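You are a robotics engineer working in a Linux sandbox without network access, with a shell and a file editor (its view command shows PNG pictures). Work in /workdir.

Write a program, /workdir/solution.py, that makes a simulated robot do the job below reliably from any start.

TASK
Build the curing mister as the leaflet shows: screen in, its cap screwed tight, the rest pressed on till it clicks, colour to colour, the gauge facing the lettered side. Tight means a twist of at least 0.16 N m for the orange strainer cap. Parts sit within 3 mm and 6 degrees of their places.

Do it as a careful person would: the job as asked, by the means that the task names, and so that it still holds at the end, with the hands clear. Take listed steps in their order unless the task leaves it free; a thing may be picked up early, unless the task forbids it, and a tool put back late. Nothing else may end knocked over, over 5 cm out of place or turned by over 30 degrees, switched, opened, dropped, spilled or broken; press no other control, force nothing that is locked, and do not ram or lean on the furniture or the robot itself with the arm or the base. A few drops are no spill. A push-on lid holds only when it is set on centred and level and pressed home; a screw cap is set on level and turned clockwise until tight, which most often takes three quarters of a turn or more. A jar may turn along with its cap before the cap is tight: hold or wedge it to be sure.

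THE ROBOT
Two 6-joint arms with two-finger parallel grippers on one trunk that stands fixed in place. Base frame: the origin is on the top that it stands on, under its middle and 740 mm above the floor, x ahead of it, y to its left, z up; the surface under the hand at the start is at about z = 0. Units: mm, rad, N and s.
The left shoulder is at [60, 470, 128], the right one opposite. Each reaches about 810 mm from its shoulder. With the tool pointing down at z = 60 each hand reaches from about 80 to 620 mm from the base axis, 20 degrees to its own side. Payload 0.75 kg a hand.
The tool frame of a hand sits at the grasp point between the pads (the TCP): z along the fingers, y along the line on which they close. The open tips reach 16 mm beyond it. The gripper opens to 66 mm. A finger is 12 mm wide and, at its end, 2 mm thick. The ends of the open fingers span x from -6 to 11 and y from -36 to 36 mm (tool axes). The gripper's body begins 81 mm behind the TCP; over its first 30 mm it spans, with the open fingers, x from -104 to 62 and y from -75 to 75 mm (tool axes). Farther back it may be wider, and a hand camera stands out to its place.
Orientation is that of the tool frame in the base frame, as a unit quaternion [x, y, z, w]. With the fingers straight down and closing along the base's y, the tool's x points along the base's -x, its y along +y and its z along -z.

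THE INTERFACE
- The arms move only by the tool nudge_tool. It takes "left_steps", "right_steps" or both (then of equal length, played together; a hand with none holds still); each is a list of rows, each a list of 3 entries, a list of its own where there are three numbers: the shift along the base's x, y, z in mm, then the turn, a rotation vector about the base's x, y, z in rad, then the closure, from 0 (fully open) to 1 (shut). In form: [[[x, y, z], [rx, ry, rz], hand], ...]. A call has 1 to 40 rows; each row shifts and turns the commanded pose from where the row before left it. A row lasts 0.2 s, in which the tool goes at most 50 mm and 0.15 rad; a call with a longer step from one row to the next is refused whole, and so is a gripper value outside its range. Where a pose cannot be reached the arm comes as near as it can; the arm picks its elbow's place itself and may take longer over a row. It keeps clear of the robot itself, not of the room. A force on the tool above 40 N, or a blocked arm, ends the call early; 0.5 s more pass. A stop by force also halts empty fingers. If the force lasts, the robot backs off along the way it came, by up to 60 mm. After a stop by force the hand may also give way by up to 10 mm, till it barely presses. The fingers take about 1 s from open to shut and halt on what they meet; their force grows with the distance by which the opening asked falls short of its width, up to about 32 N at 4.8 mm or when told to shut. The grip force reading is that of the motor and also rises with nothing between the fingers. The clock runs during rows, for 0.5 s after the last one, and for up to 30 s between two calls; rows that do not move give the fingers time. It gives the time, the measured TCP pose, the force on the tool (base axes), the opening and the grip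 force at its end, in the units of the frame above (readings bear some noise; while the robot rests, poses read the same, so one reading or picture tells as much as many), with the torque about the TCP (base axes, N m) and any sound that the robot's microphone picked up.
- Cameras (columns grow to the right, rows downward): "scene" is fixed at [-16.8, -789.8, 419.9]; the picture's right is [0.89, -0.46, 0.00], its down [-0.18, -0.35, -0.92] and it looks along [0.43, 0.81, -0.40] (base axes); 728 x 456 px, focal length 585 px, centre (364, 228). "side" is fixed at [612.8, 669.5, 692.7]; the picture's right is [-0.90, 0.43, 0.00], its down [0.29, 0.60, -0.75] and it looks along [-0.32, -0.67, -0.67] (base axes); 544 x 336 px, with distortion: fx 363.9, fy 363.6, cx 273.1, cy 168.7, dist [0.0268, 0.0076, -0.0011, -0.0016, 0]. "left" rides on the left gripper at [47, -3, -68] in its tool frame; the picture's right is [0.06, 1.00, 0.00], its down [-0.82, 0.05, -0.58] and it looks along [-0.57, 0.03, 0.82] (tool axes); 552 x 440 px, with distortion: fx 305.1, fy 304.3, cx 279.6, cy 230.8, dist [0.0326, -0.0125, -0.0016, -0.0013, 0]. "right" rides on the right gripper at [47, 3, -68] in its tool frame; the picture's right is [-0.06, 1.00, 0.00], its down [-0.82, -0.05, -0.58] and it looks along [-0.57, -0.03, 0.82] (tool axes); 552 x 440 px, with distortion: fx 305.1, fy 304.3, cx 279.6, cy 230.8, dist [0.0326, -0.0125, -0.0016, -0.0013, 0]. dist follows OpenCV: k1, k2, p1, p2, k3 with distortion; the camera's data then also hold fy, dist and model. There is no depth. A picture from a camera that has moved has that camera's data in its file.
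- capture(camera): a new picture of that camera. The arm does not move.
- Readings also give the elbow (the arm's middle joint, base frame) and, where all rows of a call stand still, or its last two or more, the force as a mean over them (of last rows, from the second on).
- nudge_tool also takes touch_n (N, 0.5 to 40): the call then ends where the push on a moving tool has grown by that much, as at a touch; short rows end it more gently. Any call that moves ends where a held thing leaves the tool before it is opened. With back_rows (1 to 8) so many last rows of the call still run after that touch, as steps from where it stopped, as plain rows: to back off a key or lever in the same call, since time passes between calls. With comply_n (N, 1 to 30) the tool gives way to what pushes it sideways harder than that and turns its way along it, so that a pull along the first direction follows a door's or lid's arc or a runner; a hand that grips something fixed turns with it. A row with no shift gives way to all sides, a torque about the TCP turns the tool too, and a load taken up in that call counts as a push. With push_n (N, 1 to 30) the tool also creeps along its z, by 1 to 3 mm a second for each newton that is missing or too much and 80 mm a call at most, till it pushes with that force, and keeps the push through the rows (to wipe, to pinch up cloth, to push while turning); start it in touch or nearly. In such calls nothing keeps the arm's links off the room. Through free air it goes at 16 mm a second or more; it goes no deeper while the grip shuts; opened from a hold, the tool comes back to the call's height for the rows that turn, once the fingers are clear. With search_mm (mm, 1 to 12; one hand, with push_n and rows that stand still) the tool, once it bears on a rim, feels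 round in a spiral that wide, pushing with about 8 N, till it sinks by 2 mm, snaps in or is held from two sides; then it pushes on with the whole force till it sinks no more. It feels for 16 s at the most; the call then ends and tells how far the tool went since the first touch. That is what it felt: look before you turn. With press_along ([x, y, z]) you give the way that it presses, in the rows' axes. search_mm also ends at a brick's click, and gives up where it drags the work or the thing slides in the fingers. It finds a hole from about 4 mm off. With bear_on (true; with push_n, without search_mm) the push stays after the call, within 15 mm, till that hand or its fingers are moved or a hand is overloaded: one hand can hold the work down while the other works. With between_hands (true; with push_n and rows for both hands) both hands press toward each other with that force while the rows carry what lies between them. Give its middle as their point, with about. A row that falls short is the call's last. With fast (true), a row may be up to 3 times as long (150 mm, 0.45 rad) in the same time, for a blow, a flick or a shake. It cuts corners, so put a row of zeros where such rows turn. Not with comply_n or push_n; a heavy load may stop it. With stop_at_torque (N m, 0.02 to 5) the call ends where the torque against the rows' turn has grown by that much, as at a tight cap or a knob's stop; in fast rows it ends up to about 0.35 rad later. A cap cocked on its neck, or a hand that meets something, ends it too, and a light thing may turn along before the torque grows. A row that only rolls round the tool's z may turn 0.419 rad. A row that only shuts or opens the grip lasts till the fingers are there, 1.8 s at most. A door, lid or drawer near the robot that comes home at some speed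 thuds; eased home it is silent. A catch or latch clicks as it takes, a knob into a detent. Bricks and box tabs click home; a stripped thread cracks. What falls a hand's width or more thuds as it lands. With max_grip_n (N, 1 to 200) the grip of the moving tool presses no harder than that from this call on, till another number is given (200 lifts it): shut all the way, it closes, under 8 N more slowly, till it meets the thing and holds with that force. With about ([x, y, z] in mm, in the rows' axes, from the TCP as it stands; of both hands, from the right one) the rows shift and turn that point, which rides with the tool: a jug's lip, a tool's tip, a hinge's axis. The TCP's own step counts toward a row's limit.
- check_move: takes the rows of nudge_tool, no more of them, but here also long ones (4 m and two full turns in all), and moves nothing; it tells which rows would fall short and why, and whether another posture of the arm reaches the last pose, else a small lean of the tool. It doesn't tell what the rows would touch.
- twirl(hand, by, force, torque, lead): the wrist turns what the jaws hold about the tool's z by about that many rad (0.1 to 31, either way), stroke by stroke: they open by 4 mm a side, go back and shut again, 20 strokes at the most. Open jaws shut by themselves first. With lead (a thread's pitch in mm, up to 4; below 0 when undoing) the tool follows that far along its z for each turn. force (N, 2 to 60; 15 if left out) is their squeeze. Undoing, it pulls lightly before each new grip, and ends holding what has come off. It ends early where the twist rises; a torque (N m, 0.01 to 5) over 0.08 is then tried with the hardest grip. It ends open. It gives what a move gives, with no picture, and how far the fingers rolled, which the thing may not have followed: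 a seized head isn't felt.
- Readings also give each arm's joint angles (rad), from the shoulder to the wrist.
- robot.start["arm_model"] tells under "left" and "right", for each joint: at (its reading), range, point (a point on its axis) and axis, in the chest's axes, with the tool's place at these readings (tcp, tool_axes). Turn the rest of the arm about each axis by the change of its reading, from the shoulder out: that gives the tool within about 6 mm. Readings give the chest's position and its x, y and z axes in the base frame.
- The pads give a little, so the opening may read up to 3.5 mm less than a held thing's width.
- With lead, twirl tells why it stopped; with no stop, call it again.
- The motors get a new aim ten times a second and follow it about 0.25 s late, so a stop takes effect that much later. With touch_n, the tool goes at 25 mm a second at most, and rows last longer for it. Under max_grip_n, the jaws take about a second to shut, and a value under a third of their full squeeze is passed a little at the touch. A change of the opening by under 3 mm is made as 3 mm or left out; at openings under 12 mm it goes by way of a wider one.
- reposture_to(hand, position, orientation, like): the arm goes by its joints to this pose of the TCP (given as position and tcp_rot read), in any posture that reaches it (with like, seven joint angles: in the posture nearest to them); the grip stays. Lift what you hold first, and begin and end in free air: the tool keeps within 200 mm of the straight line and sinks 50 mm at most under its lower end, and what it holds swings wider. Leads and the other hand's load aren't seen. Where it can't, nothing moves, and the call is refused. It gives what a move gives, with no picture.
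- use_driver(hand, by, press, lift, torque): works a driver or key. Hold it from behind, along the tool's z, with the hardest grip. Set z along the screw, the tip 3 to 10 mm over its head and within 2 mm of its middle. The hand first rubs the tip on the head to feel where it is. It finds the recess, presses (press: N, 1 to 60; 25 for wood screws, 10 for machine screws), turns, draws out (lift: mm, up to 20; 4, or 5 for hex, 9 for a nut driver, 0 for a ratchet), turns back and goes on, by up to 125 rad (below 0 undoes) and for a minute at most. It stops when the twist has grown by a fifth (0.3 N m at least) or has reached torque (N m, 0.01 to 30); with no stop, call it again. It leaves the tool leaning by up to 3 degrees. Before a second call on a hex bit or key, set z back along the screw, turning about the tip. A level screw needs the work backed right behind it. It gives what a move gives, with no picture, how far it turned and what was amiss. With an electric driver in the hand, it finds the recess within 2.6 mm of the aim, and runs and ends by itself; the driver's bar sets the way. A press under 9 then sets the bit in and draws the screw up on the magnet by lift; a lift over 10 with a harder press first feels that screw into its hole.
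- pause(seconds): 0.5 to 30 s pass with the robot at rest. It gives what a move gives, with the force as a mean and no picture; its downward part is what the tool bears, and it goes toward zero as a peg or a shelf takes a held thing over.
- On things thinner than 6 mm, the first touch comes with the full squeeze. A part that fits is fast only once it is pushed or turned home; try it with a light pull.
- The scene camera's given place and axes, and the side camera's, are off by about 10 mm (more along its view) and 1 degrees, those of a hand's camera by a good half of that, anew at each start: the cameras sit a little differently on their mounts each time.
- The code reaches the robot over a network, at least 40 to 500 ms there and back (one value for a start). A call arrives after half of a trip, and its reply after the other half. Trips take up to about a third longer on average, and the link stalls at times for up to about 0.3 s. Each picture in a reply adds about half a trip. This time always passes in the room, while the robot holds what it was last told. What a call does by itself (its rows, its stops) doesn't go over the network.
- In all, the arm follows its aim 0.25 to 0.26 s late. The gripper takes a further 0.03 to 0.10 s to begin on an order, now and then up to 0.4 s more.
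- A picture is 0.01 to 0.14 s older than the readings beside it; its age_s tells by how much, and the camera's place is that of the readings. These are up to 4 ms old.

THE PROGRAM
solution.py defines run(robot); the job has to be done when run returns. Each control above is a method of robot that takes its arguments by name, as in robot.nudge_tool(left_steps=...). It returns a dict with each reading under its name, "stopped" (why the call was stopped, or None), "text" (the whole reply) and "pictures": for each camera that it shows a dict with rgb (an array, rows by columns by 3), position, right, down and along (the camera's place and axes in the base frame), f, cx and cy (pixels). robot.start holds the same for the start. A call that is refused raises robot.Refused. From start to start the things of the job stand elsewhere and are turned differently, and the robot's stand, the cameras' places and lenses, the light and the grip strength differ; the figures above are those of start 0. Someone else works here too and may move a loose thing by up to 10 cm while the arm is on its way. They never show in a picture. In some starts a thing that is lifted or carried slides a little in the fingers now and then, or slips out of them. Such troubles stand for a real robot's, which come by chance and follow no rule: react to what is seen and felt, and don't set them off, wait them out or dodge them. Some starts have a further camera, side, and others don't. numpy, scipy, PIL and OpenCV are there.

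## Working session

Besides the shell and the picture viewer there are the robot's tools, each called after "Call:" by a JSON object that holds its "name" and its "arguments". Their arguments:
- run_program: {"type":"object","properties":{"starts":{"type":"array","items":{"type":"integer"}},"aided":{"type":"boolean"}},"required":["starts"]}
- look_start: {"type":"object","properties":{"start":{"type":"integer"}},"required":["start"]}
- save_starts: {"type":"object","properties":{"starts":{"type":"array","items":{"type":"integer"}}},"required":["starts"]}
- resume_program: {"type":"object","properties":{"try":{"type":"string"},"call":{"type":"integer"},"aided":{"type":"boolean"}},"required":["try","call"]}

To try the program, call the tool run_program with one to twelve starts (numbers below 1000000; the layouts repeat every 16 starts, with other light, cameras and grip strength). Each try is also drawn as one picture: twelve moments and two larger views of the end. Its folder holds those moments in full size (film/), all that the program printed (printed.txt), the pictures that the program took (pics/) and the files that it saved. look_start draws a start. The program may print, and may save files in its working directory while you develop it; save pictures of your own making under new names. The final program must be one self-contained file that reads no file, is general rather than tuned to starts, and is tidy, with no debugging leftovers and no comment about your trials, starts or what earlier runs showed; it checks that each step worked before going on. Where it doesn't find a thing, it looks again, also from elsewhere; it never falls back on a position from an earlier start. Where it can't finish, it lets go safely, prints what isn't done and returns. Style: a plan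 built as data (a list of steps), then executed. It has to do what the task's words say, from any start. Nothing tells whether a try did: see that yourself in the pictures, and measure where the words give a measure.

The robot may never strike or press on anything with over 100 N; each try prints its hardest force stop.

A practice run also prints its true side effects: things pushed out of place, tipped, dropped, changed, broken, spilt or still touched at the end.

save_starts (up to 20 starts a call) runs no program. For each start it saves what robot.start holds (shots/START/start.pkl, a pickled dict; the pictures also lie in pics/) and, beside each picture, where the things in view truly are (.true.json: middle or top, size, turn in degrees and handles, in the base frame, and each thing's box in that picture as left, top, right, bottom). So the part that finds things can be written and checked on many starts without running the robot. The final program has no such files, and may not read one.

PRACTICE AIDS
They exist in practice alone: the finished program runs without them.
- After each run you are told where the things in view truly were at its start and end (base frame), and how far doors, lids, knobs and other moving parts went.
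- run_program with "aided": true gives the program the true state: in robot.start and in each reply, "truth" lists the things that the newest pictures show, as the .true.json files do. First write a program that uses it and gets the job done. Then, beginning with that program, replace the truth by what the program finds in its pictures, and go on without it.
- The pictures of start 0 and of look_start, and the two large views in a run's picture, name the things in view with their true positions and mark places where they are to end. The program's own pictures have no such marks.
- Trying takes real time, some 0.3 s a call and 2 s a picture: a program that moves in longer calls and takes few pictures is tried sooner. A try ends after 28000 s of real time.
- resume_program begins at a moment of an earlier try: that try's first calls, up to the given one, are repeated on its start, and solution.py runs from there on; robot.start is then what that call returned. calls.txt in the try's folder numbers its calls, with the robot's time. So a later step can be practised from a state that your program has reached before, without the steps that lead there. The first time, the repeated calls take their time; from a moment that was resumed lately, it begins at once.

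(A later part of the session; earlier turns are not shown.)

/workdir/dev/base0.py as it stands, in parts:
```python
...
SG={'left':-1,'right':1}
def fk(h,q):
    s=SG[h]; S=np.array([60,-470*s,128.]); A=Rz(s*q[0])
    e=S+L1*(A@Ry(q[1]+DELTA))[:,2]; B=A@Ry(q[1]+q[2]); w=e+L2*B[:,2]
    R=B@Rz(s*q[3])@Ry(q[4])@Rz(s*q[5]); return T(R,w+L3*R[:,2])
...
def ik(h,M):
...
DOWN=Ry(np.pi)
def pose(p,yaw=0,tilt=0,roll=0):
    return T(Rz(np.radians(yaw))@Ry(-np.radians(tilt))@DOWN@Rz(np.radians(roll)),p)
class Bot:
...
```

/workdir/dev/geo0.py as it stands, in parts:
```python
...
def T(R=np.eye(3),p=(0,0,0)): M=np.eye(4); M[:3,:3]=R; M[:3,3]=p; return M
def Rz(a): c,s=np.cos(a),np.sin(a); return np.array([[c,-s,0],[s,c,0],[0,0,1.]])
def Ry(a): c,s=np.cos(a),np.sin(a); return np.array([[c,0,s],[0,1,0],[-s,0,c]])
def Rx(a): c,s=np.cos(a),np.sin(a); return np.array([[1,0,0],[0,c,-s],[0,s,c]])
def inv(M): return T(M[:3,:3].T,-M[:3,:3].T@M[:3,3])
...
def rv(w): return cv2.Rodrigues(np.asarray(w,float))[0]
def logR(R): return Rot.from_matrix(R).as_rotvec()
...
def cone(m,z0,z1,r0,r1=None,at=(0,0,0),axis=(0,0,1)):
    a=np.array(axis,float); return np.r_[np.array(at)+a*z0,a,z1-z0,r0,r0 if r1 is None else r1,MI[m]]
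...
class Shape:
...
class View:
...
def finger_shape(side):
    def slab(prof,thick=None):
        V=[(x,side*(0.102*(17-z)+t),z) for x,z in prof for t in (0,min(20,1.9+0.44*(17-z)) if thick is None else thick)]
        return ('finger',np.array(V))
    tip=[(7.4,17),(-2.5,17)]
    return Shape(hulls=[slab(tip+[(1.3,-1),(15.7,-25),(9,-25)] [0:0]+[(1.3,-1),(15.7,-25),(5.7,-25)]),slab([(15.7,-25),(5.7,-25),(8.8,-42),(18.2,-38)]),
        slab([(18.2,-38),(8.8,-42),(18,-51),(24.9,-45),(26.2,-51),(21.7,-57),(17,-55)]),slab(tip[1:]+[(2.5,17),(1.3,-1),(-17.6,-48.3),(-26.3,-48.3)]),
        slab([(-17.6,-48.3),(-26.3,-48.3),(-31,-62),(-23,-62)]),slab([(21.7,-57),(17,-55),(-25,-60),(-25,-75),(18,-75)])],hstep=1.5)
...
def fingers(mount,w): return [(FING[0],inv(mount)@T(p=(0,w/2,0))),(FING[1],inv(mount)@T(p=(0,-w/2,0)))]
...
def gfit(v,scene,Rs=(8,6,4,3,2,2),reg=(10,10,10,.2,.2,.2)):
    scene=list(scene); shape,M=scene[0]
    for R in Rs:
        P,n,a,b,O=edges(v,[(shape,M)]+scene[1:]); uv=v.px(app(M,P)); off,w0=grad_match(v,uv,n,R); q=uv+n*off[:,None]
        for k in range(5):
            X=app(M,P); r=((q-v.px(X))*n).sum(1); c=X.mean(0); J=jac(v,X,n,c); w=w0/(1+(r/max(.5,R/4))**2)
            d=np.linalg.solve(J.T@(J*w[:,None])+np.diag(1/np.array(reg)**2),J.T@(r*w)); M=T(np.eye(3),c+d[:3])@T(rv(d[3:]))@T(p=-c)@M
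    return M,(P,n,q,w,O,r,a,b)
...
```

View /workdir/view/m.png

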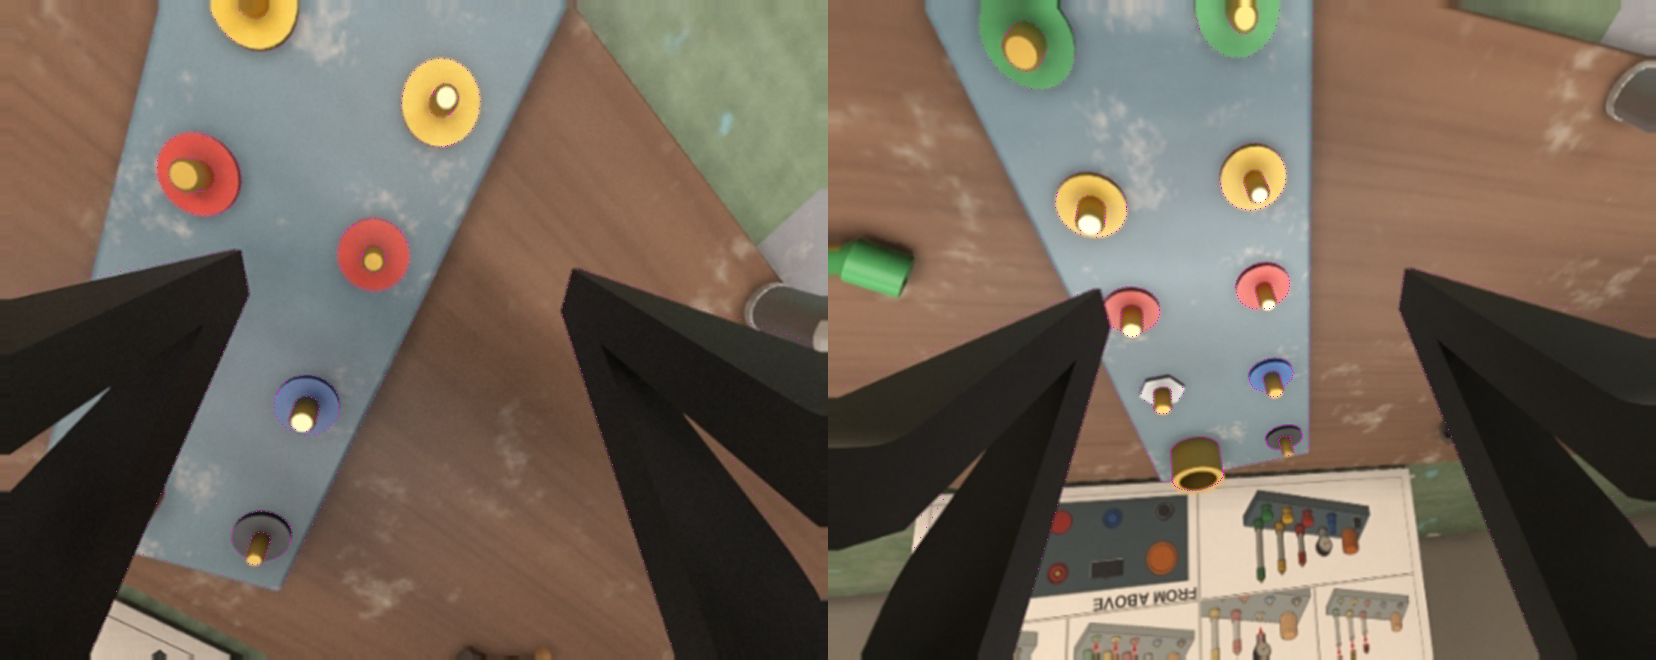

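```bash
cd /workdir; cat >> dev/geo0.py <<'E'
SP={'gauge':(-46,30,4.9),'red riser':(14,30,4.9),'yellow riser':(67,30,4.9),'green riser':(120,30,4.9),'black':(-119,-36,3.9),'blue':(-51,-31,4.9),'red':(14,-31,3.9),'yellow':(67,-31,3.9),'green':(120,-31,3.9)}
def block2(bev=1.5,H=26,th=3,ph=13.5,wh=20,wr=16.4,R=12.45,X=150,Y=55):
    V=np.array([[sx*(X-b),sy*(Y-b),z] for sx in(-1,1) for sy in(-1,1) for b,z in((bev,0),(0,-bev),(0,-H+bev),(bev,-H))])
    Hs=[('block',V)];C=[cone('brass',0,wh,wr,at=(-116,24,0))]
    for n,(x,y,r) in SP.items():
        if n=='gauge': Hs.append(('steel',np.array([[x+12.4*np.cos(a),y+12.4*np.sin(a),z] for a in np.arange(6)*np.pi/3 for z in (0,th)])))
        else: C.append(cone(n.split()[0],0,th,R,at=(x,y,0)))
        C.append(cone('brass',th,ph,r,at=(x,y,0)))
    return Shape(C,Hs)
E
cat > dev/cal3.py <<'E'
import sys; sys.path.insert(0,'dev')
from geo0 import *
import base0 as K
np.set_printoptions(linewidth=200,suppress=True,precision=2)
L=pickle.load(open('runs/006_start6/log.pkl','rb')); g,Ms=pickle.load(open('dev/fit6.pkl','rb')); mounts,_=pickle.load(open('dev/mounts.pkl','rb'))
Vs=[View(e['pic']) for e in L]; Fs=[fingers(mounts[(6,e['cam'])],66) for e in L]
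for M in Ms: M[:3,3]/=1.0165
par=dict(bev=1.5,H=26,th=3,ph=13.5,wh=20,wr=16.4,R=12.45,X=150,Y=55)
def cost(par,upd=False):
    B=block2(**par); c=[]
    for i in range(0,len(L),1 if upd else 4):
        M,d=gfit(Vs[i],[(B,Ms[i])]+Fs[i],(3,2) if upd else (2,)); c.append(np.mean(np.log1p((d[5]/.4)**2)))
        if upd: Ms[i]=M
    return np.mean(c)
cost(par,True)
for rep in range(2):
  for k,st in dict(bev=.7,H=.7,th=.3,ph=.4,wh=.4,X=.5,Y=.3).items():
    y=[cost({**par,k:par[k]+s*st}) for s in(-1,0,1)]; par[k]+=st*np.clip(.5*(y[0]-y[2])/max(1e-6,y[0]-2*y[1]+y[2]),-1.5,1.5)
  print({k:round(float(x),2) for k,x in par.items()},cost(par,True))
pickle.dump((par,Ms),open('dev/fit6b.pkl','wb'))
TB=T(Rz(np.radians(-163)),(323,22,38))
for e,M in zip(L,Ms):
    h=e['cam']; r=e['r']; Tt=TB@inv(M)@inv(mounts[(6,h)]); Tr=T(Rot.from_quat(r[h+'_tcp_rot']).as_matrix(),r[h+'_position']); q=np.delete(r[h+'_joint angles'],2); qt=K.ik(h,Tt); qc=K.ik(h,e['cmd'][h])
    if h=='left': print(e['tag'][5:].ljust(2),np.degrees(q).round(0),'true-read',np.degrees(qt-q).round(1) if qt is not None else None,'cmd-read',np.degrees(qc-q).round(1),(Tt[:3,3]-Tr[:3,3]).round(1),'fk',np.linalg.norm(K.fk(h,q)[:3,3]-Tr[:3,3]).round(1))
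E
time python3 dev/cal3.py
```

```text
{'bev': 2.55, 'H': 26.01, 'th': 3.13, 'ph': 13.53, 'wh': 20.6, 'wr': 16.4, 'R': 12.45, 'X': 150.75, 'Y': 54.65} 0.5922351056314477
{'bev': 2.05, 'H': 26.26, 'th': 3.14, 'ph': 13.61, 'wh': 21.2, 'wr': 16.4, 'R': 12.45, 'X': 150.53, 'Y': 54.53} 0.5579587195599188
   [55. 26. 74. 16. 81. 91.] true-read [-0.2  1.1 -2.1 -1.1  2.7  1.2] cmd-read [-0.3  0.4  0.6  1.1 -0.4 -1.1] [3.4 3.2 0.6] fk 0.7
   [ 62.  47.  38.  -7. 122. -11.] true-read None cmd-read [ 0.5 -0.6  0.7 -1.1 -0.8  0.2] [4.6 3.  4.3] fk 0.3
   [ 55.  41.  42.   7. 117. -50.] true-read [-0.4  2.5 -4.7 -0.9  4.1  0.9] cmd-read [ 0.2 -3.3  2.7 -0.9 -2.7 -0.4] [5.2 3.6 2.7] fk 0.4
   [70. 23. 74.  3. 70. 71.] true-read [-0.2  0.4 -0.7 -0.7  1.8  0.7] cmd-read [ 0.1 -1.2 -0.1  0.5 -0.1  0.1] [ 3.8  4.5 -0.8] fk 0.6
+1 [70. 23. 76.  3. 69. 71.] true-read [-0.3  0.5 -0.9 -0.7  1.9  0.6] cmd-read [-0.  -1.2 -1.6  0.1  0.4 -0.2] [ 4.   4.6 -0.4] fk 0.7
-1 [70. 21. 75.  2. 69. 71.] true-read [-0.3  0.4 -0.7 -0.7  1.7  0.6] cmd-read [ 0.1  1.  -0.4  0.8  0.4 -0.2] [ 3.9  4.7 -0.9] fk 0.5
   [  54.   47.   37.    1.  112. -101.] true-read [-0.3  2.9 -5.5 -1.1  4.3  0.7] cmd-read [ 0.1 -4.5  4.7 -0.5 -4.2 -0.2] [5.2 3.4 2.1] fk 0.4
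   [57. 23. 69. 10. 95.  1.] true-read [-0.4  1.5 -2.7 -0.9  3.3  0.9] cmd-read [ 0.6 -1.7  0.4 -0.9 -0.7  0.3] [4.7 3.6 1.9] fk 0.3
   [55. 22. 72. 25. 90. 60.] true-read [-0.3  1.4 -2.5 -0.9  3.   1.4] cmd-read [-0.3 -0.8 -0.4  0.4  0.3 -0.3] [4.4 3.7 1.2] fk 0.5
   [ 87.  53.  27. -18. 108. 101.] true-read [-0.1  0.4 -0.8 -1.2  1.6  0.6] cmd-read [-0.4 -1.6 -1.3  0.9  0.4  0.2] [4.1 3.9 1. ] fk 0.8
+1 [ 87.  52.  29. -18. 107. 101.] true-read [-0.1  0.7 -1.2 -1.2  1.8  0.5] cmd-read [-0.4 -0.7 -2.9  0.7  1.2  0.2] [4.  4.1 0.6] fk 0.7
-1 [ 86.  49.  30. -18. 106. 102.] true-read [-0.1  1.  -1.7 -1.2  2.2  0.4] cmd-read [-0.1  2.  -4.1  0.9  1.8 -0.1] [4.1 3.6 1.1] fk 0.3
   [ 83.  29.  69. -17.  85.  74.] true-read [-0.3  0.3 -0.5 -0.9  1.6  0.6] cmd-read [-0.5 -0.7 -0.8  0.3  0.2 -0. ] [4.9 4.1 1.1] fk 0.7
   [55. 27. 63. 25. 90. 98.] true-read [-0.2  2.  -3.7 -0.8  3.7  1.8] cmd-read [-0.4 -1.4 -0.6  1.2  0.  -0.6] [4.6 2.1 0.4] fk 0.8
   [ 39.  12.  92.  10.  67. -78.] true-read [-0.3  1.2 -1.9 -0.8  2.6  0.6] cmd-read [ 0.5 -1.5  1.7 -0.8 -3.   0.4] [ 3.6  3.5 -0.3] fk 0.5
   [ 58.  50.  17. -13. 111. -81.] true-read None cmd-read [ 0.7 -5.2 10.6 -0.8 -6.4  1.5] [2.7 5.1 0.3] fk 0.5
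+1 [ 58.  49.  22. -13. 109. -80.] true-read None cmd-read [ 0.3 -4.3  5.2 -1.  -4.4  0.9] [3.7 4.4 1.6] fk 0.6
-1 [ 58.  48.  24. -13. 108. -81.] true-read None cmd-read [ 0.6 -3.9  3.7 -0.7 -3.4  1. ] [3.6 4.3 1.5] fk 0.8
   [  63.   41.   47.  -17.   89. -106.] true-read [-0.3  1.5 -2.8 -0.8  2.8  0.1] cmd-read [ 0.5 -3.1  2.6 -1.2 -3.4  1.1] [4.9 3.6 1.5] fk 0.2
   [73. 19. 85. -5. 78. 64.] true-read [-0.5  0.6 -1.2 -0.8  2.2  0.4] cmd-read [-0.2  0.5 -1.2  0.4  0.3 -0.2] [5.1 4.3 1.3] fk 0.6
   [ 53.  15.  81.  -8.  82. -40.] true-read [-0.3  1.6 -2.8 -0.8  3.3  0.3] cmd-read [ 0.6 -1.3  0.  -1.4 -1.2  0.7] [5.3 2.7 2.5] fk 0.6
   [ 58.  21.  80.   1.  74. -19.] true-read [-0.5  1.  -1.8 -0.8  2.7  0.4] cmd-read [ 0.5  1.5 -1.2 -1.1 -0.3  0.8] [4.4 4.5 0.2] fk 0.6
+1 [ 58.  24.  79.   1.  75. -19.] true-read [-0.4  0.8 -1.5 -0.7  2.4  0.5] cmd-read [ 0.5 -1.2 -0.8 -1.3 -0.8  0.6] [4.3 4.6 0.8] fk 0.3
-1 [ 58.  21.  80.   1.  74. -19.] true-read [-0.5  1.  -1.8 -0.7  2.7  0.5] cmd-read [ 0.8  1.4 -1.2 -1.1  0.4  1. ] [4.6 4.6 0.3] fk 0.2
   [ 56.  18.  77.  -7.  91. -34.] true-read [-0.4  1.7 -2.9 -0.9  3.3  0.2] cmd-read [ 0.6 -1.4  0.4 -1.4 -0.7  0.8] [5.5 3.1 3.2] fk 0.7
   [ 65.  44.  44.  -6. 109. -36.] true-read [-0.3  1.7 -3.1 -1.   3.2  0.3] cmd-read [ 0.6 -0.2 -2.3 -1.1  0.5  0. ] [5.  4.  2.7] fk 0.3
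   [63. 12. 87.  6. 70. 58.] true-read [-0.5  0.9 -1.6 -0.7  2.6  0.6] cmd-read [-0.2 -0.8 -0.5  0.6 -0.3 -0.1] [4.1 3.9 0.3] fk 0.6
   [66. 30. 66. -3. 96. 65.] true-read [-0.3  0.9 -1.7 -1.   2.4  0.7] cmd-read [-0.1  1.8 -1.7  0.6  0.4  0.1] [4.5 3.7 2.2] fk 0.3
+1 [66. 32. 66. -2. 96. 65.] true-read [-0.3  0.9 -1.6 -1.   2.4  0.7] cmd-read [-0.5 -0.6 -2.   0.4  0.5 -0.6] [4.4 3.3 2.5] fk 0.8
-1 [66. 30. 66. -3. 96. 65.] true-read [-0.3  0.9 -1.7 -1.   2.4  0.7] cmd-read [-0.2  1.8 -1.7  0.7  0.8 -0.2] [4.1 3.6 2.4] fk 0.5
   [49. 40. 50. 28. 94. 69.] true-read [-0.1  1.5 -2.8 -1.   2.8  1.7] cmd-read [-0.1  1.2 -1.7  0.8  0.7 -0.5] [2.6 3.4 0.2] fk 0.6
   [63. 21. 83. 15. 63. 75.] true-read [-0.3  0.7 -1.1 -0.9  2.2  0.9] cmd-read [-0.2  0.  -0.7  1.3  0.3 -1.2] [ 2.9  4.  -1. ] fk 0.6
real	0m9.332s
user	0m9.428s
sys	0m0.212s
```

```bash
cd /workdir; cat > dev/cal4.py <<'E'
import sys; sys.path.insert(0,'dev')
from geo0 import *
import base0 as K
from scipy.optimize import least_squares
np.set_printoptions(linewidth=200,suppress=True,precision=2)
L=pickle.load(open('runs/006_start6/log.pkl','rb')); par,Ms=pickle.load(open('dev/fit6b.pkl','rb')); mounts,_=pickle.load(open('dev/mounts.pkl','rb'))
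def frames(h,q):
    s=K.SG[h]; S=np.array([60,-470*s,128.]); A=Rz(s*q[0]); e=S+K.L1*(A@Ry(q[1]+K.DELTA))[:,2]; B=A@Ry(q[1]+q[2]); w=e+K.L2*B[:,2]; C=B@Rz(s*q[3]); R=C@Ry(q[4])@Rz(s*q[5])
    ax=np.array([[0,0,s],A[:,1],A[:,1],s*B[:,2],C[:,1],s*R[:,2]]); pt=np.array([S,S,e,w,w,w]); tcp=w+K.L3*R[:,2]
    J=np.c_[np.cross(ax,tcp-pt),ax].T
    masses=[(0.8,(S+e)/2+(e-S)*.2,1),(0.75,(e+w)/2,2),(0.7,w+R[:,2]*75-R[:,0]*10,5)]
    tau=np.zeros(6)
    for m,c,last in masses: tau[:last+1]+=(np.cross(ax,c-pt)[:last+1,2])*-9.81*m/1000
    return J,tau
for h in ('left','right'):
    idx=[i for i,e in enumerate(L) if e['cam']==h]
    Tr=[T(Rot.from_quat(L[i]['r'][h+'_tcp_rot']).as_matrix(),L[i]['r'][h+'_position']) for i in idx]; qs=[np.delete(L[i]['r'][h+'_joint angles'],2) for i in idx]
    fr=[frames(h,q) for q in qs]; mt=[f[0].T@np.r_[np.array(L[i]['r'][h+'_contact_force'])/1000,L[i]['r'][h+'_torque']] for f,i in zip(fr,idx)]
    def F(x,use,full=False):
        x=x*use; out=[]
        TB=T(Rz(np.radians(-163)+x[3])@Rx(x[4])@Ry(x[5]),np.array((323,22,38))+x[:3]); mo=mounts[(6,h)]@T(rv(x[9:12]),x[6:9])
        for i,t,q,(J,tau),m in zip(idx,Tr,qs,fr,mt):
            dq=x[12:18]+x[18:24]*tau+x[24:30]*np.tanh(tau/np.array([1,.5,.3,.05,.05,.02]))+x[30:36]*m+x[37:43]*(q-np.mean(qs,0))
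            P=K.fk(h,q+dq)@inv(K.fk(h,q)); P=P@t; M=Ms[i].copy(); M[:3,3]*=1+x[36]; O=TB@inv(M)@inv(mo)
            out.append(np.r_[O[:3,3]-P[:3,3],np.degrees(logR(O[:3,:3]@P[:3,:3].T))])
        out=np.array(out)
        return out if full else np.r_[(out/[.5,.5,.5,.15,.15,.15]).ravel(),x/sd]
    sd=np.r_[1,1,1,.01,.001,.001,1,1,1,.01,.01,.01,[.05]*6,[.05]*6,[.02]*6,[.02]*6,.02,[.02]*6]
    for name,sl in (('offsets',[(0,18)]),('+scale',[(0,18),(36,37)]),('+grav',[(0,24),(36,37)]),('+backlash',[(0,18),(24,30),(36,37)]),('+both',[(0,30),(36,37)]),('+motor',[(0,37)]),('+gain',[(0,43)])):
        use=np.zeros(43); 
        for a,b in sl: use[a:b]=1
        x=least_squares(lambda x:F(x,use),np.zeros(43),x_scale=sd,loss='soft_l1').x*use; o=F(x,use,True)
        print(h,name.ljust(10),'rms',np.sqrt((o**2).mean(0)),'scale',x[36].round(4))
        if name in('+scale','+motor'): print('   blk',x[:3],'mount',x[6:9],np.degrees(x[9:12]),'off',np.degrees(x[12:18]),'\n   grav',np.degrees(x[18:24]),'back',np.degrees(x[24:30]),'motor',np.degrees(x[30:36]))
    qc=[K.ik(h,L[i]['cmd'][h]) for i in idx]
    A=np.degrees(np.array(qc)-qs); mt=np.array(mt); ok=np.array(qs)[:,2]>1.0
    print('kp Nm/deg',[np.polyfit(A[ok,j],mt[ok,j],1).round(2) for j in range(6)],'corr',[np.corrcoef(A[ok,j],mt[ok,j])[0,1].round(2) for j in range(6)])
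E
time python3 dev/cal4.py
```

```text
left offsets    rms [0.33 0.54 0.39 0.2  0.12 0.07] scale 0.0
left +scale     rms [0.3  0.51 0.41 0.2  0.12 0.06] scale 0.0027
   blk [-1.19  2.94 -2.4 ] mount [ 0.09  0.16 -2.42] [ 0.03 -0.07 -0.14] off [-0.37  0.52 -0.26 -0.82  1.48  1.31] 
   grav [0. 0. 0. 0. 0. 0.] back [ 0. -0. -0.  0.  0. -0.] motor [ 0. -0. -0.  0.  0.  0.]
left +grav      rms [0.26 0.43 0.44 0.19 0.11 0.05] scale 0.0032
left +backlash  rms [0.3  0.47 0.4  0.21 0.12 0.07] scale 0.0023
left +both      rms [0.26 0.44 0.43 0.19 0.11 0.06] scale 0.0034
left +motor     rms [0.24 0.42 0.42 0.19 0.11 0.06] scale 0.0036
   blk [-0.94  1.52 -3.  ] mount [ 0.21  0.45 -2.96] [ 0.03 -0.03 -0.14] off [-0.34  1.06 -0.31 -0.77  1.46  1.2 ] 
   grav [-0.   -0.06 -0.06 -0.66 -1.16 -0.07] back [ 0.    0.16 -0.05 -0.    0.14  0.02] motor [-0.   -0.01 -0.   -0.02  0.02  0.08]
left +gain      rms [0.24 0.43 0.34 0.16 0.1  0.06] scale 0.0067
kp Nm/deg [array([-0.25, -0.13]), array([-1.13, -0.48]), array([-1.31, -3.12]), array([-0.04,  0.01]), array([ 0.44, -1.55]), array([ 0.01, -0.02])] corr [np.float64(-0.16), np.float64(-0.7), np.float64(-0.53), np.float64(-0.15), np.float64(0.25), np.float64(0.15)]
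right offsets    rms [0.31 0.28 0.38 0.14 0.14 0.07] scale -0.0
right +scale     rms [0.31 0.28 0.38 0.14 0.14 0.07] scale -0.0002
   blk [-0.71 -2.06 -0.91] mount [-0.05  0.43 -2.01] [0.05 0.1  0.14] off [-0.66 -0.1   0.24  0.6   0.68  1.1 ] 
   grav [ 0.  0.  0. -0.  0. -0.] back [ 0. -0.  0. -0.  0. -0.] motor [ 0.  0.  0. -0.  0. -0.]
right +grav      rms [0.32 0.27 0.37 0.14 0.13 0.07] scale 0.0002
right +backlash  rms [0.33 0.28 0.38 0.14 0.13 0.07] scale -0.0001
right +both      rms [0.32 0.27 0.37 0.14 0.13 0.07] scale 0.0001
right +motor     rms [0.32 0.27 0.34 0.14 0.13 0.07] scale 0.0001
   blk [-0.68 -1.71 -0.61] mount [-0.02  0.73 -2.58] [0.05 0.1  0.13] off [-0.65  0.01 -0.22  0.6   0.67  1.12] 
   grav [ 0.   -0.    0.14 -0.26  0.05  0.13] back [ 0.    0.   -0.04 -0.02 -0.06  0.02] motor [-0.01 -0.   -0.01  0.02  0.01 -0.03]
right +gain      rms [0.31 0.28 0.31 0.13 0.13 0.07] scale -0.0007
kp Nm/deg [array([ 0.12, -0.26]), array([-0.75, -1.05]), array([-1.76, -3.32]), array([-0.  ,  0.07]), array([ 0.9 , -1.32]), array([-0.04,  0.  ])] corr [np.float64(0.04), np.float64(-0.5), np.float64(-0.68), np.float64(-0.01), np.float64(0.48), np.float64(-0.38)]
real	0m38.937s
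user	0m57.635s
sys	0m0.106s
```

```bash
cd /workdir
cat > dev/cal5.py <<'E'
import sys; sys.path.insert(0,'dev')
from geo0 import *
import base0 as K
np.set_printoptions(linewidth=200,suppress=True,precision=1)
L=pickle.load(open('runs/006_start6/log.pkl','rb'))
for e in L:
    h=e['cam']; r=e['r']; Tr=T(Rot.from_quat(r[h+'_tcp_rot']).as_matrix(),r[h+'_position']); C=e['cmd'][h]
    if e['tag']=='block': print(h[0],C[:3,3],np.degrees(K.ik(h,C)).round(0),'read-cmd',Tr[:3,3]-C[:3,3],np.degrees(logR(Tr[:3,:3]@C[:3,:3].T)),'F',r[h+'_contact_force'],r[h+'_torque'])
E
python3 dev/cal5.py | head -30
```

```text
l [292.1  49.3 120. ] [54. 27. 74. 17. 81. 90.] read-cmd [ 1.2 -0.3  6.1] [ 0.3 -1.1  0.4] F [0.6, -2.6, 6.2] [0.34, 0.16, -0.04]
l [294.2  64.8 144.2] [ 63.  46.  39.  -8. 122. -10.] read-cmd [ 0.3  0.6 -1.7] [0.1 1.3 0.4] F [8.6, -13.4, 6.6] [0.4, 0.11, 0.05]
l [314.1  75.2 182.5] [ 55.  37.  45.   6. 115. -50.] read-cmd [  0.3  -1.4 -13.4] [2.3 2.6 0.3] F [17.4, -24.7, 5.6] [0.39, 0.11, 0.02]
l [224.4 -18.4 157.1] [70. 22. 74.  3. 70. 71.] read-cmd [  1.6   1.  -12.2] [1.6 0.1 0.1] F [7.4, -16.1, 1.6] [0.42, 0.12, -0.04]
l [349.4  57.7 137.7] [  55.   43.   42.    1.  108. -101.] read-cmd [ -1.1  -0.6 -15.2] [3.  2.6 0.2] F [19.2, -27.1, 5.2] [0.23, 0.34, 0.03]
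l [271.7  74.5 190.2] [58. 21. 69.  9. 94.  1.] read-cmd [  1.9   0.1 -10.6] [1.2 1.8 0.2] F [13.0, -18.2, 4.4] [0.24, 0.3, -0.09]
l [253.8  52.  191.5] [54. 21. 72. 25. 91. 60.] read-cmd [-1.  -1.1 -9.3] [1.1 0.2 0.1] F [10.1, -16.0, 3.3] [0.35, 0.08, -0.23]
l [153.5 -68.6 146.4] [ 86.  51.  26. -18. 108. 101.] read-cmd [ -0.9   1.4 -19.8] [ 2.6 -0.8 -0.5] F [2.0, -35.5, 5.3] [0.37, -0.06, 0.08]
l [179.5  -4.4 134.9] [ 83.  29.  68. -17.  86.  74.] read-cmd [-3.   1.7 -9. ] [ 1.3 -0.1 -0.4] F [2.0, -18.1, 1.8] [0.42, -0.03, 0.06]
l [270.4  17.9 208.4] [55. 25. 62. 26. 90. 98.] read-cmd [ -0.1   0.3 -15.8] [2.4 0.3 0.3] F [6.5, -10.5, -1.6] [0.25, -0.02, -0.11]
l [387.4 161.4 144.3] [ 40.  11.  93.   9.  64. -78.] read-cmd [-1.2  1.4 -3.6] [ 1.1  2.6 -0.2] F [11.4, -9.0, 2.9] [0.25, 0.29, -0.05]
l [385.7  27.1 199.8] [ 59.  44.  27. -14. 105. -80.] read-cmd [2.2 1.  1.6] [0.3 1.7 0.4] F [-6.9, 12.6, -3.4] [-0.38, -0.13, -0.11]
l [360.2  -3.5 152.9] [  64.   38.   49.  -18.   85. -105.] read-cmd [ -0.6   3.5 -17.5] [3.2 2.8 0.5] F [14.5, -27.8, 3.8] [0.32, 0.32, 0.1]
l [207.5  48.4 128.7] [73. 19. 83. -5. 78. 64.] read-cmd [-1.3  4.  -1.6] [ 0.4 -0.3 -0. ] F [4.1, -10.9, 3.8] [0.43, 0.1, -0.04]
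l [349.6 128.8 183.8] [ 54.  14.  81. -10.  80. -40.] read-cmd [ -2.6   2.6 -10.7] [1.2 2.5 0.2] F [3.8, -5.4, -3.0] [-0.03, 0.15, 0.05]
l [311.7  58.8 127.4] [ 58.  22.  78.   0.  74. -18.] read-cmd [-2.5  5.6  6.6] [-0.7  0.7 -0.1] F [1.1, -0.9, 5.6] [0.4, 0.11, -0.02]
l [319.  129.8 182.7] [ 57.  16.  77.  -8.  91. -33.] read-cmd [ 0.1 -0.2 -9.3] [ 0.6  2.2 -0. ] F [9.7, -14.6, -0.2] [-0.4, -0.09, 0.03]
l [288.   25.8 137.2] [ 66.  44.  41.  -7. 110. -36.] read-cmd [ -0.7   5.6 -12.5] [1.4 1.8 0.5] F [12.2, -24.0, 5.1] [0.44, 0.06, 0.01]
l [250.3  53.9 176.3] [63. 11. 87.  7. 69. 58.] read-cmd [-0.6  2.3 -9.7] [ 1.5  0.2 -0. ] F [6.9, -16.7, 1.7] [0.42, 0.04, -0.1]
l [257.2  51.  128.4] [66. 31. 64. -2. 97. 65.] read-cmd [-1.3  5.3  6.2] [-0.1 -0.7 -0.2] F [1.1, -3.9, 5.5] [0.38, 0.09, 0.0]
l [337.1   8.2 143.4] [49. 41. 48. 28. 94. 69.] read-cmd [-0.9  3.2  0.7] [ 0.7 -0.6  0.7] F [5.4, -5.5, 6.4] [0.26, 0.26, -0.1]
l [250.    0.7 127.9] [62. 21. 82. 16. 64. 74.] read-cmd [ 0.8  3.6 -5.6] [ 1.2 -0.5  0.7] F [7.9, -10.8, 2.7] [0.38, 0.06, -0.11]
r [199.7  17.  168.1] [74. 27. 64.  1. 84. 43.] read-cmd [-1.8 -5.4  0.8] [-0.1  0.2 -0.4] F [-4.6, -17.6, -3.1] [-0.35, 0.17, 0.02]
r [ 341.5 -135.5  156.1] [ 48.   8.  95.   5.  64. -38.] read-cmd [-2.   0.6 -6.2] [-0.6  2.2  0.2] F [10.0, 12.0, 2.4] [-0.37, 0.24, 0.04]
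r [199.6 -69.2 132.9] [ 76.  10.  97. -12.  66.  43.] read-cmd [ 0.2 -6.  -0.2] [-0.   0.3  0.4] F [2.4, 4.8, 2.3] [-0.17, 0.05, 0.03]
r [237.8  17.  137.4] [72. 24. 76. -6. 67. 57.] read-cmd [-1.4 -2.8  5.6] [ 0.6 -0.3  0.2] F [-0.3, 2.9, 7.1] [-0.38, 0.22, -0.05]
r [318.    6.2 155.3] [ 63.  40.  44.  -5.  95. -59.] read-cmd [-2.7 -1.7 -1.2] [-0.9  1.6  0. ] F [4.1, 9.7, 6.4] [-0.4, 0.17, -0.01]
r [262.  -50.8 120.6] [ 71.  28.  72. -16.  88.   1.] read-cmd [ 0.4 -1.4 -4.1] [-0.6  1.4  0.1] F [5.1, 12.2, 4.5] [-0.41, 0.16, -0.05]
r [ 304.7 -115.9  170. ] [ 50.  21.  73.  12.  96. -45.] read-cmd [ -0.1   0.7 -11.3] [-1.3  2.1 -0.2] F [12.7, 15.2, 1.6] [0.08, -0.2, -0.09]
r [310.7  49.9 111.3] [61. 38. 57.  9. 72. 84.] read-cmd [-0.2 -2.7 -2. ] [-0.5 -0.4 -0.4] F [5.0, 7.0, 4.7] [-0.39, 0.12, -0.01]
```

```bash
cd /workdir; cat > dev/exp3.py <<'E'
def run(robot):
    b=Bot(robot); rng=np.random.default_rng(0); out=[]
    for h in SG: b.cmd[h][:3,:3]=DOWN
    def rec(tag):
        out.append(dict(tag=tag,r={k:v for k,v in b.r.items() if k not in('pictures','text','arm_model')},cmd={h:b.cmd[h].copy() for h in SG}))
    def both(qs,n=1,still=0):
        rows={}
        for h in SG:
            q0=ik(h,b.cmd[h]); P=b.cmd[h]; rr=[]
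            for i in list(range(1,n+1))+[n]*still:
                M=fk(h,q0+(qs[h]-q0)*i/n); rr.append([list(M[:3,3]-P[:3,3]),list(Rot.from_matrix(M[:3,:3]@P[:3,:3].T).as_rotvec()),0]); P=M
            rows[h+'_steps']=rr; b.cmd[h]=P
        b.r=robot.nudge_tool(**rows)
        if b.r['stopped']: print(b.r['stopped'])
    rec('start')
    for k,(p,yaw,tilt) in enumerate((((280,-240,200),30,0),((400,-130,190),50,0),((440,-140,180),20,35),((300,-330,200),100,-30))):
        q={h:ik(h,pose([p[0],p[1]*SG[h],p[2]],yaw=yaw*SG[h],tilt=tilt)) for h in SG}
        both(q,16,2); rec('go')
        step=np.radians([.15,.4,.2,.3,.2,.2])
        seq=[1]*8+[-1]*16+[1]*14
        for s in seq:
            q={h:q[h]+s*step for h in SG}; both(q); rec('stair')
        b.r=robot.pause(seconds=2); rec('pause'); b.r=robot.pause(seconds=5); rec('pause')
        q0=q
        for i in range(14):
            q={h:q0[h]+rng.normal(size=6)*step*7 for h in SG}; both(q,3,i%2*2); rec('rand')
    pickle.dump(out,open('log.pkl','wb'))
E
cat dev/base0.py dev/exp3.py > solution.py
```

```text
(no output)
```

Call:
{"name": "run_program", "arguments": {"starts": [6,23]}}

```text
start 6: the program ran to its end; ended at 297 s after 220 calls; force stops 0; side effects: none; picture: runs/007_start6/film.png
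truly, at the start (base frame, mm): mister block middle [323.0, 22.0, 36.0], turned -163.0 degrees; strainer screen middle [200.0, 199.0, 33.0], turned -23.0 degrees; red riser middle [531.0, -179.0, 16.0], turned 120.0 degrees; red nozzle middle [375.0, -215.0, 21.0], turned 156.0 degrees; red tap knob middle [169.0, -265.0, 14.0], turned 86.0 degrees; yellow riser middle [413.0, -315.0, 64.0], turned -90.0 degrees; yellow nozzle middle [427.0, -354.0, 21.0], turned -169.0 degrees; yellow tap knob middle [206.0, -150.0, 26.0], turned -4.0 degrees; green riser middle [413.0, -245.0, 76.0], turned -90.0 degrees; green nozzle middle [313.0, -118.0, 21.0], turned 155.0 degrees; green tap knob middle [302.0, -252.0, 26.0], turned -26.0 degrees; pressure gauge middle [447.0, 274.0, 22.0], turned -176.0 degrees; blue hose tail middle [436.0, 347.0, 22.0], turned 31.0 degrees; black drain cap middle [162.0, 284.0, 10.0], turned 119.0 degrees; orange strainer cap middle [309.0, 427.0, 33.0], turned -111.0 degrees; mister ware board middle [353.0, 50.0, 12.0], turned -90.0 degrees
truly, at the end (base frame, mm): mister block middle [323.0, 22.0, 36.0], turned -163.0 degrees; strainer screen middle [200.0, 199.0, 33.0], turned -23.0 degrees; red riser middle [531.0, -179.0, 16.0], turned 120.0 degrees; red nozzle middle [375.0, -215.0, 21.0], turned 156.0 degrees; red tap knob middle [169.0, -265.0, 14.0], turned 86.0 degrees; yellow riser middle [413.0, -315.0, 64.0], turned -90.0 degrees; yellow nozzle middle [427.0, -354.0, 21.0], turned -169.0 degrees; yellow tap knob middle [206.0, -150.0, 26.0], turned -4.0 degrees; green riser middle [413.0, -245.0, 76.0], turned -87.0 degrees; green nozzle middle [313.0, -118.0, 21.0], turned 155.0 degrees; green tap knob middle [302.0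, -252.0, 26.0], turned -26.0 degrees; pressure gauge middle [447.0, 274.0, 22.0], turned -176.0 degrees; blue hose tail middle [436.0, 347.0, 22.0], turned 31.0 degrees; black drain cap middle [162.0, 284.0, 10.0], turned 119.0 degrees; orange strainer cap middle [309.0, 427.0, 33.0], turned -111.0 degrees; mister ware board middle [353.0, 50.0, 12.0], turned -90.0 degrees

start 23: the program ran to its end; ended at 270 s after 220 calls; force stops 0; side effects: none; picture: runs/007_start23/film.png
truly, at the start (base frame, mm): mister block middle [342.0, 100.0, 36.0], turned -16.0 degrees; strainer screen middle [245.0, 224.0, 33.0], turned 36.0 degrees; red riser middle [346.0, -317.0, 22.0], turned 149.0 degrees; red nozzle middle [333.0, -229.0, 22.0], turned 146.0 degrees; red tap knob middle [216.0, -244.0, 26.0], turned 158.0 degrees; yellow riser middle [416.0, -313.0, 64.0], turned -90.0 degrees; yellow nozzle middle [495.0, -191.0, 22.0], turned 169.0 degrees; yellow tap knob middle [252.0, -81.0, 26.0], turned 10.0 degrees; green riser middle [415.0, -243.0, 76.0], turned -90.0 degrees; green nozzle middle [488.0, -313.0, 22.0], turned -138.0 degrees; green tap knob middle [292.0, -365.0, 26.0], turned -107.0 degrees; pressure gauge middle [500.0, 296.0, 22.0], turned -109.0 degrees; blue hose tail middle [514.0, 375.0, 22.0], turned -105.0 degrees; black drain cap middle [282.0, 308.0, 22.0], turned -40.0 degrees; orange strainer cap middle [289.0, 418.0, 33.0], turned 76.0 degrees; mister ware board middle [355.0, 52.0, 12.0], turned -90.0 degrees
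truly, at the end (base frame, mm): mister block middle [342.0, 100.0, 36.0], turned -16.0 degrees; strainer screen middle [245.0, 224.0, 33.0], turned 36.0 degrees; red riser middle [346.0, -317.0, 22.0], turned 149.0 degrees; red nozzle middle [333.0, -229.0, 22.0], turned 146.0 degrees; red tap knob middle [216.0, -244.0, 26.0], turned 158.0 degrees; yellow riser middle [416.0, -313.0, 64.0], turned -90.0 degrees; yellow nozzle middle [495.0, -191.0, 22.0], turned 169.0 degrees; yellow tap knob middle [252.0, -81.0, 26.0], turned 10.0 degrees; green riser middle [415.0, -243.0, 76.0], turned -90.0 degrees; green nozzle middle [488.0, -313.0, 22.0], turned -138.0 degrees; green tap knob middle [292.0, -365.0, 26.0], turned -107.0 degrees; pressure gauge middle [500.0, 296.0, 22.0], turned -109.0 degrees; blue hose tail middle [514.0, 375.0, 22.0], turned -105.0 degrees; black drain cap middle [282.0, 308.0, 22.0], turned -40.0 degrees; orange strainer cap middle [289.0, 418.0, 33.0], turned 76.0 degrees; mister ware board middle [355.0, 52.0, 12.0], turned -90.0 degrees
```

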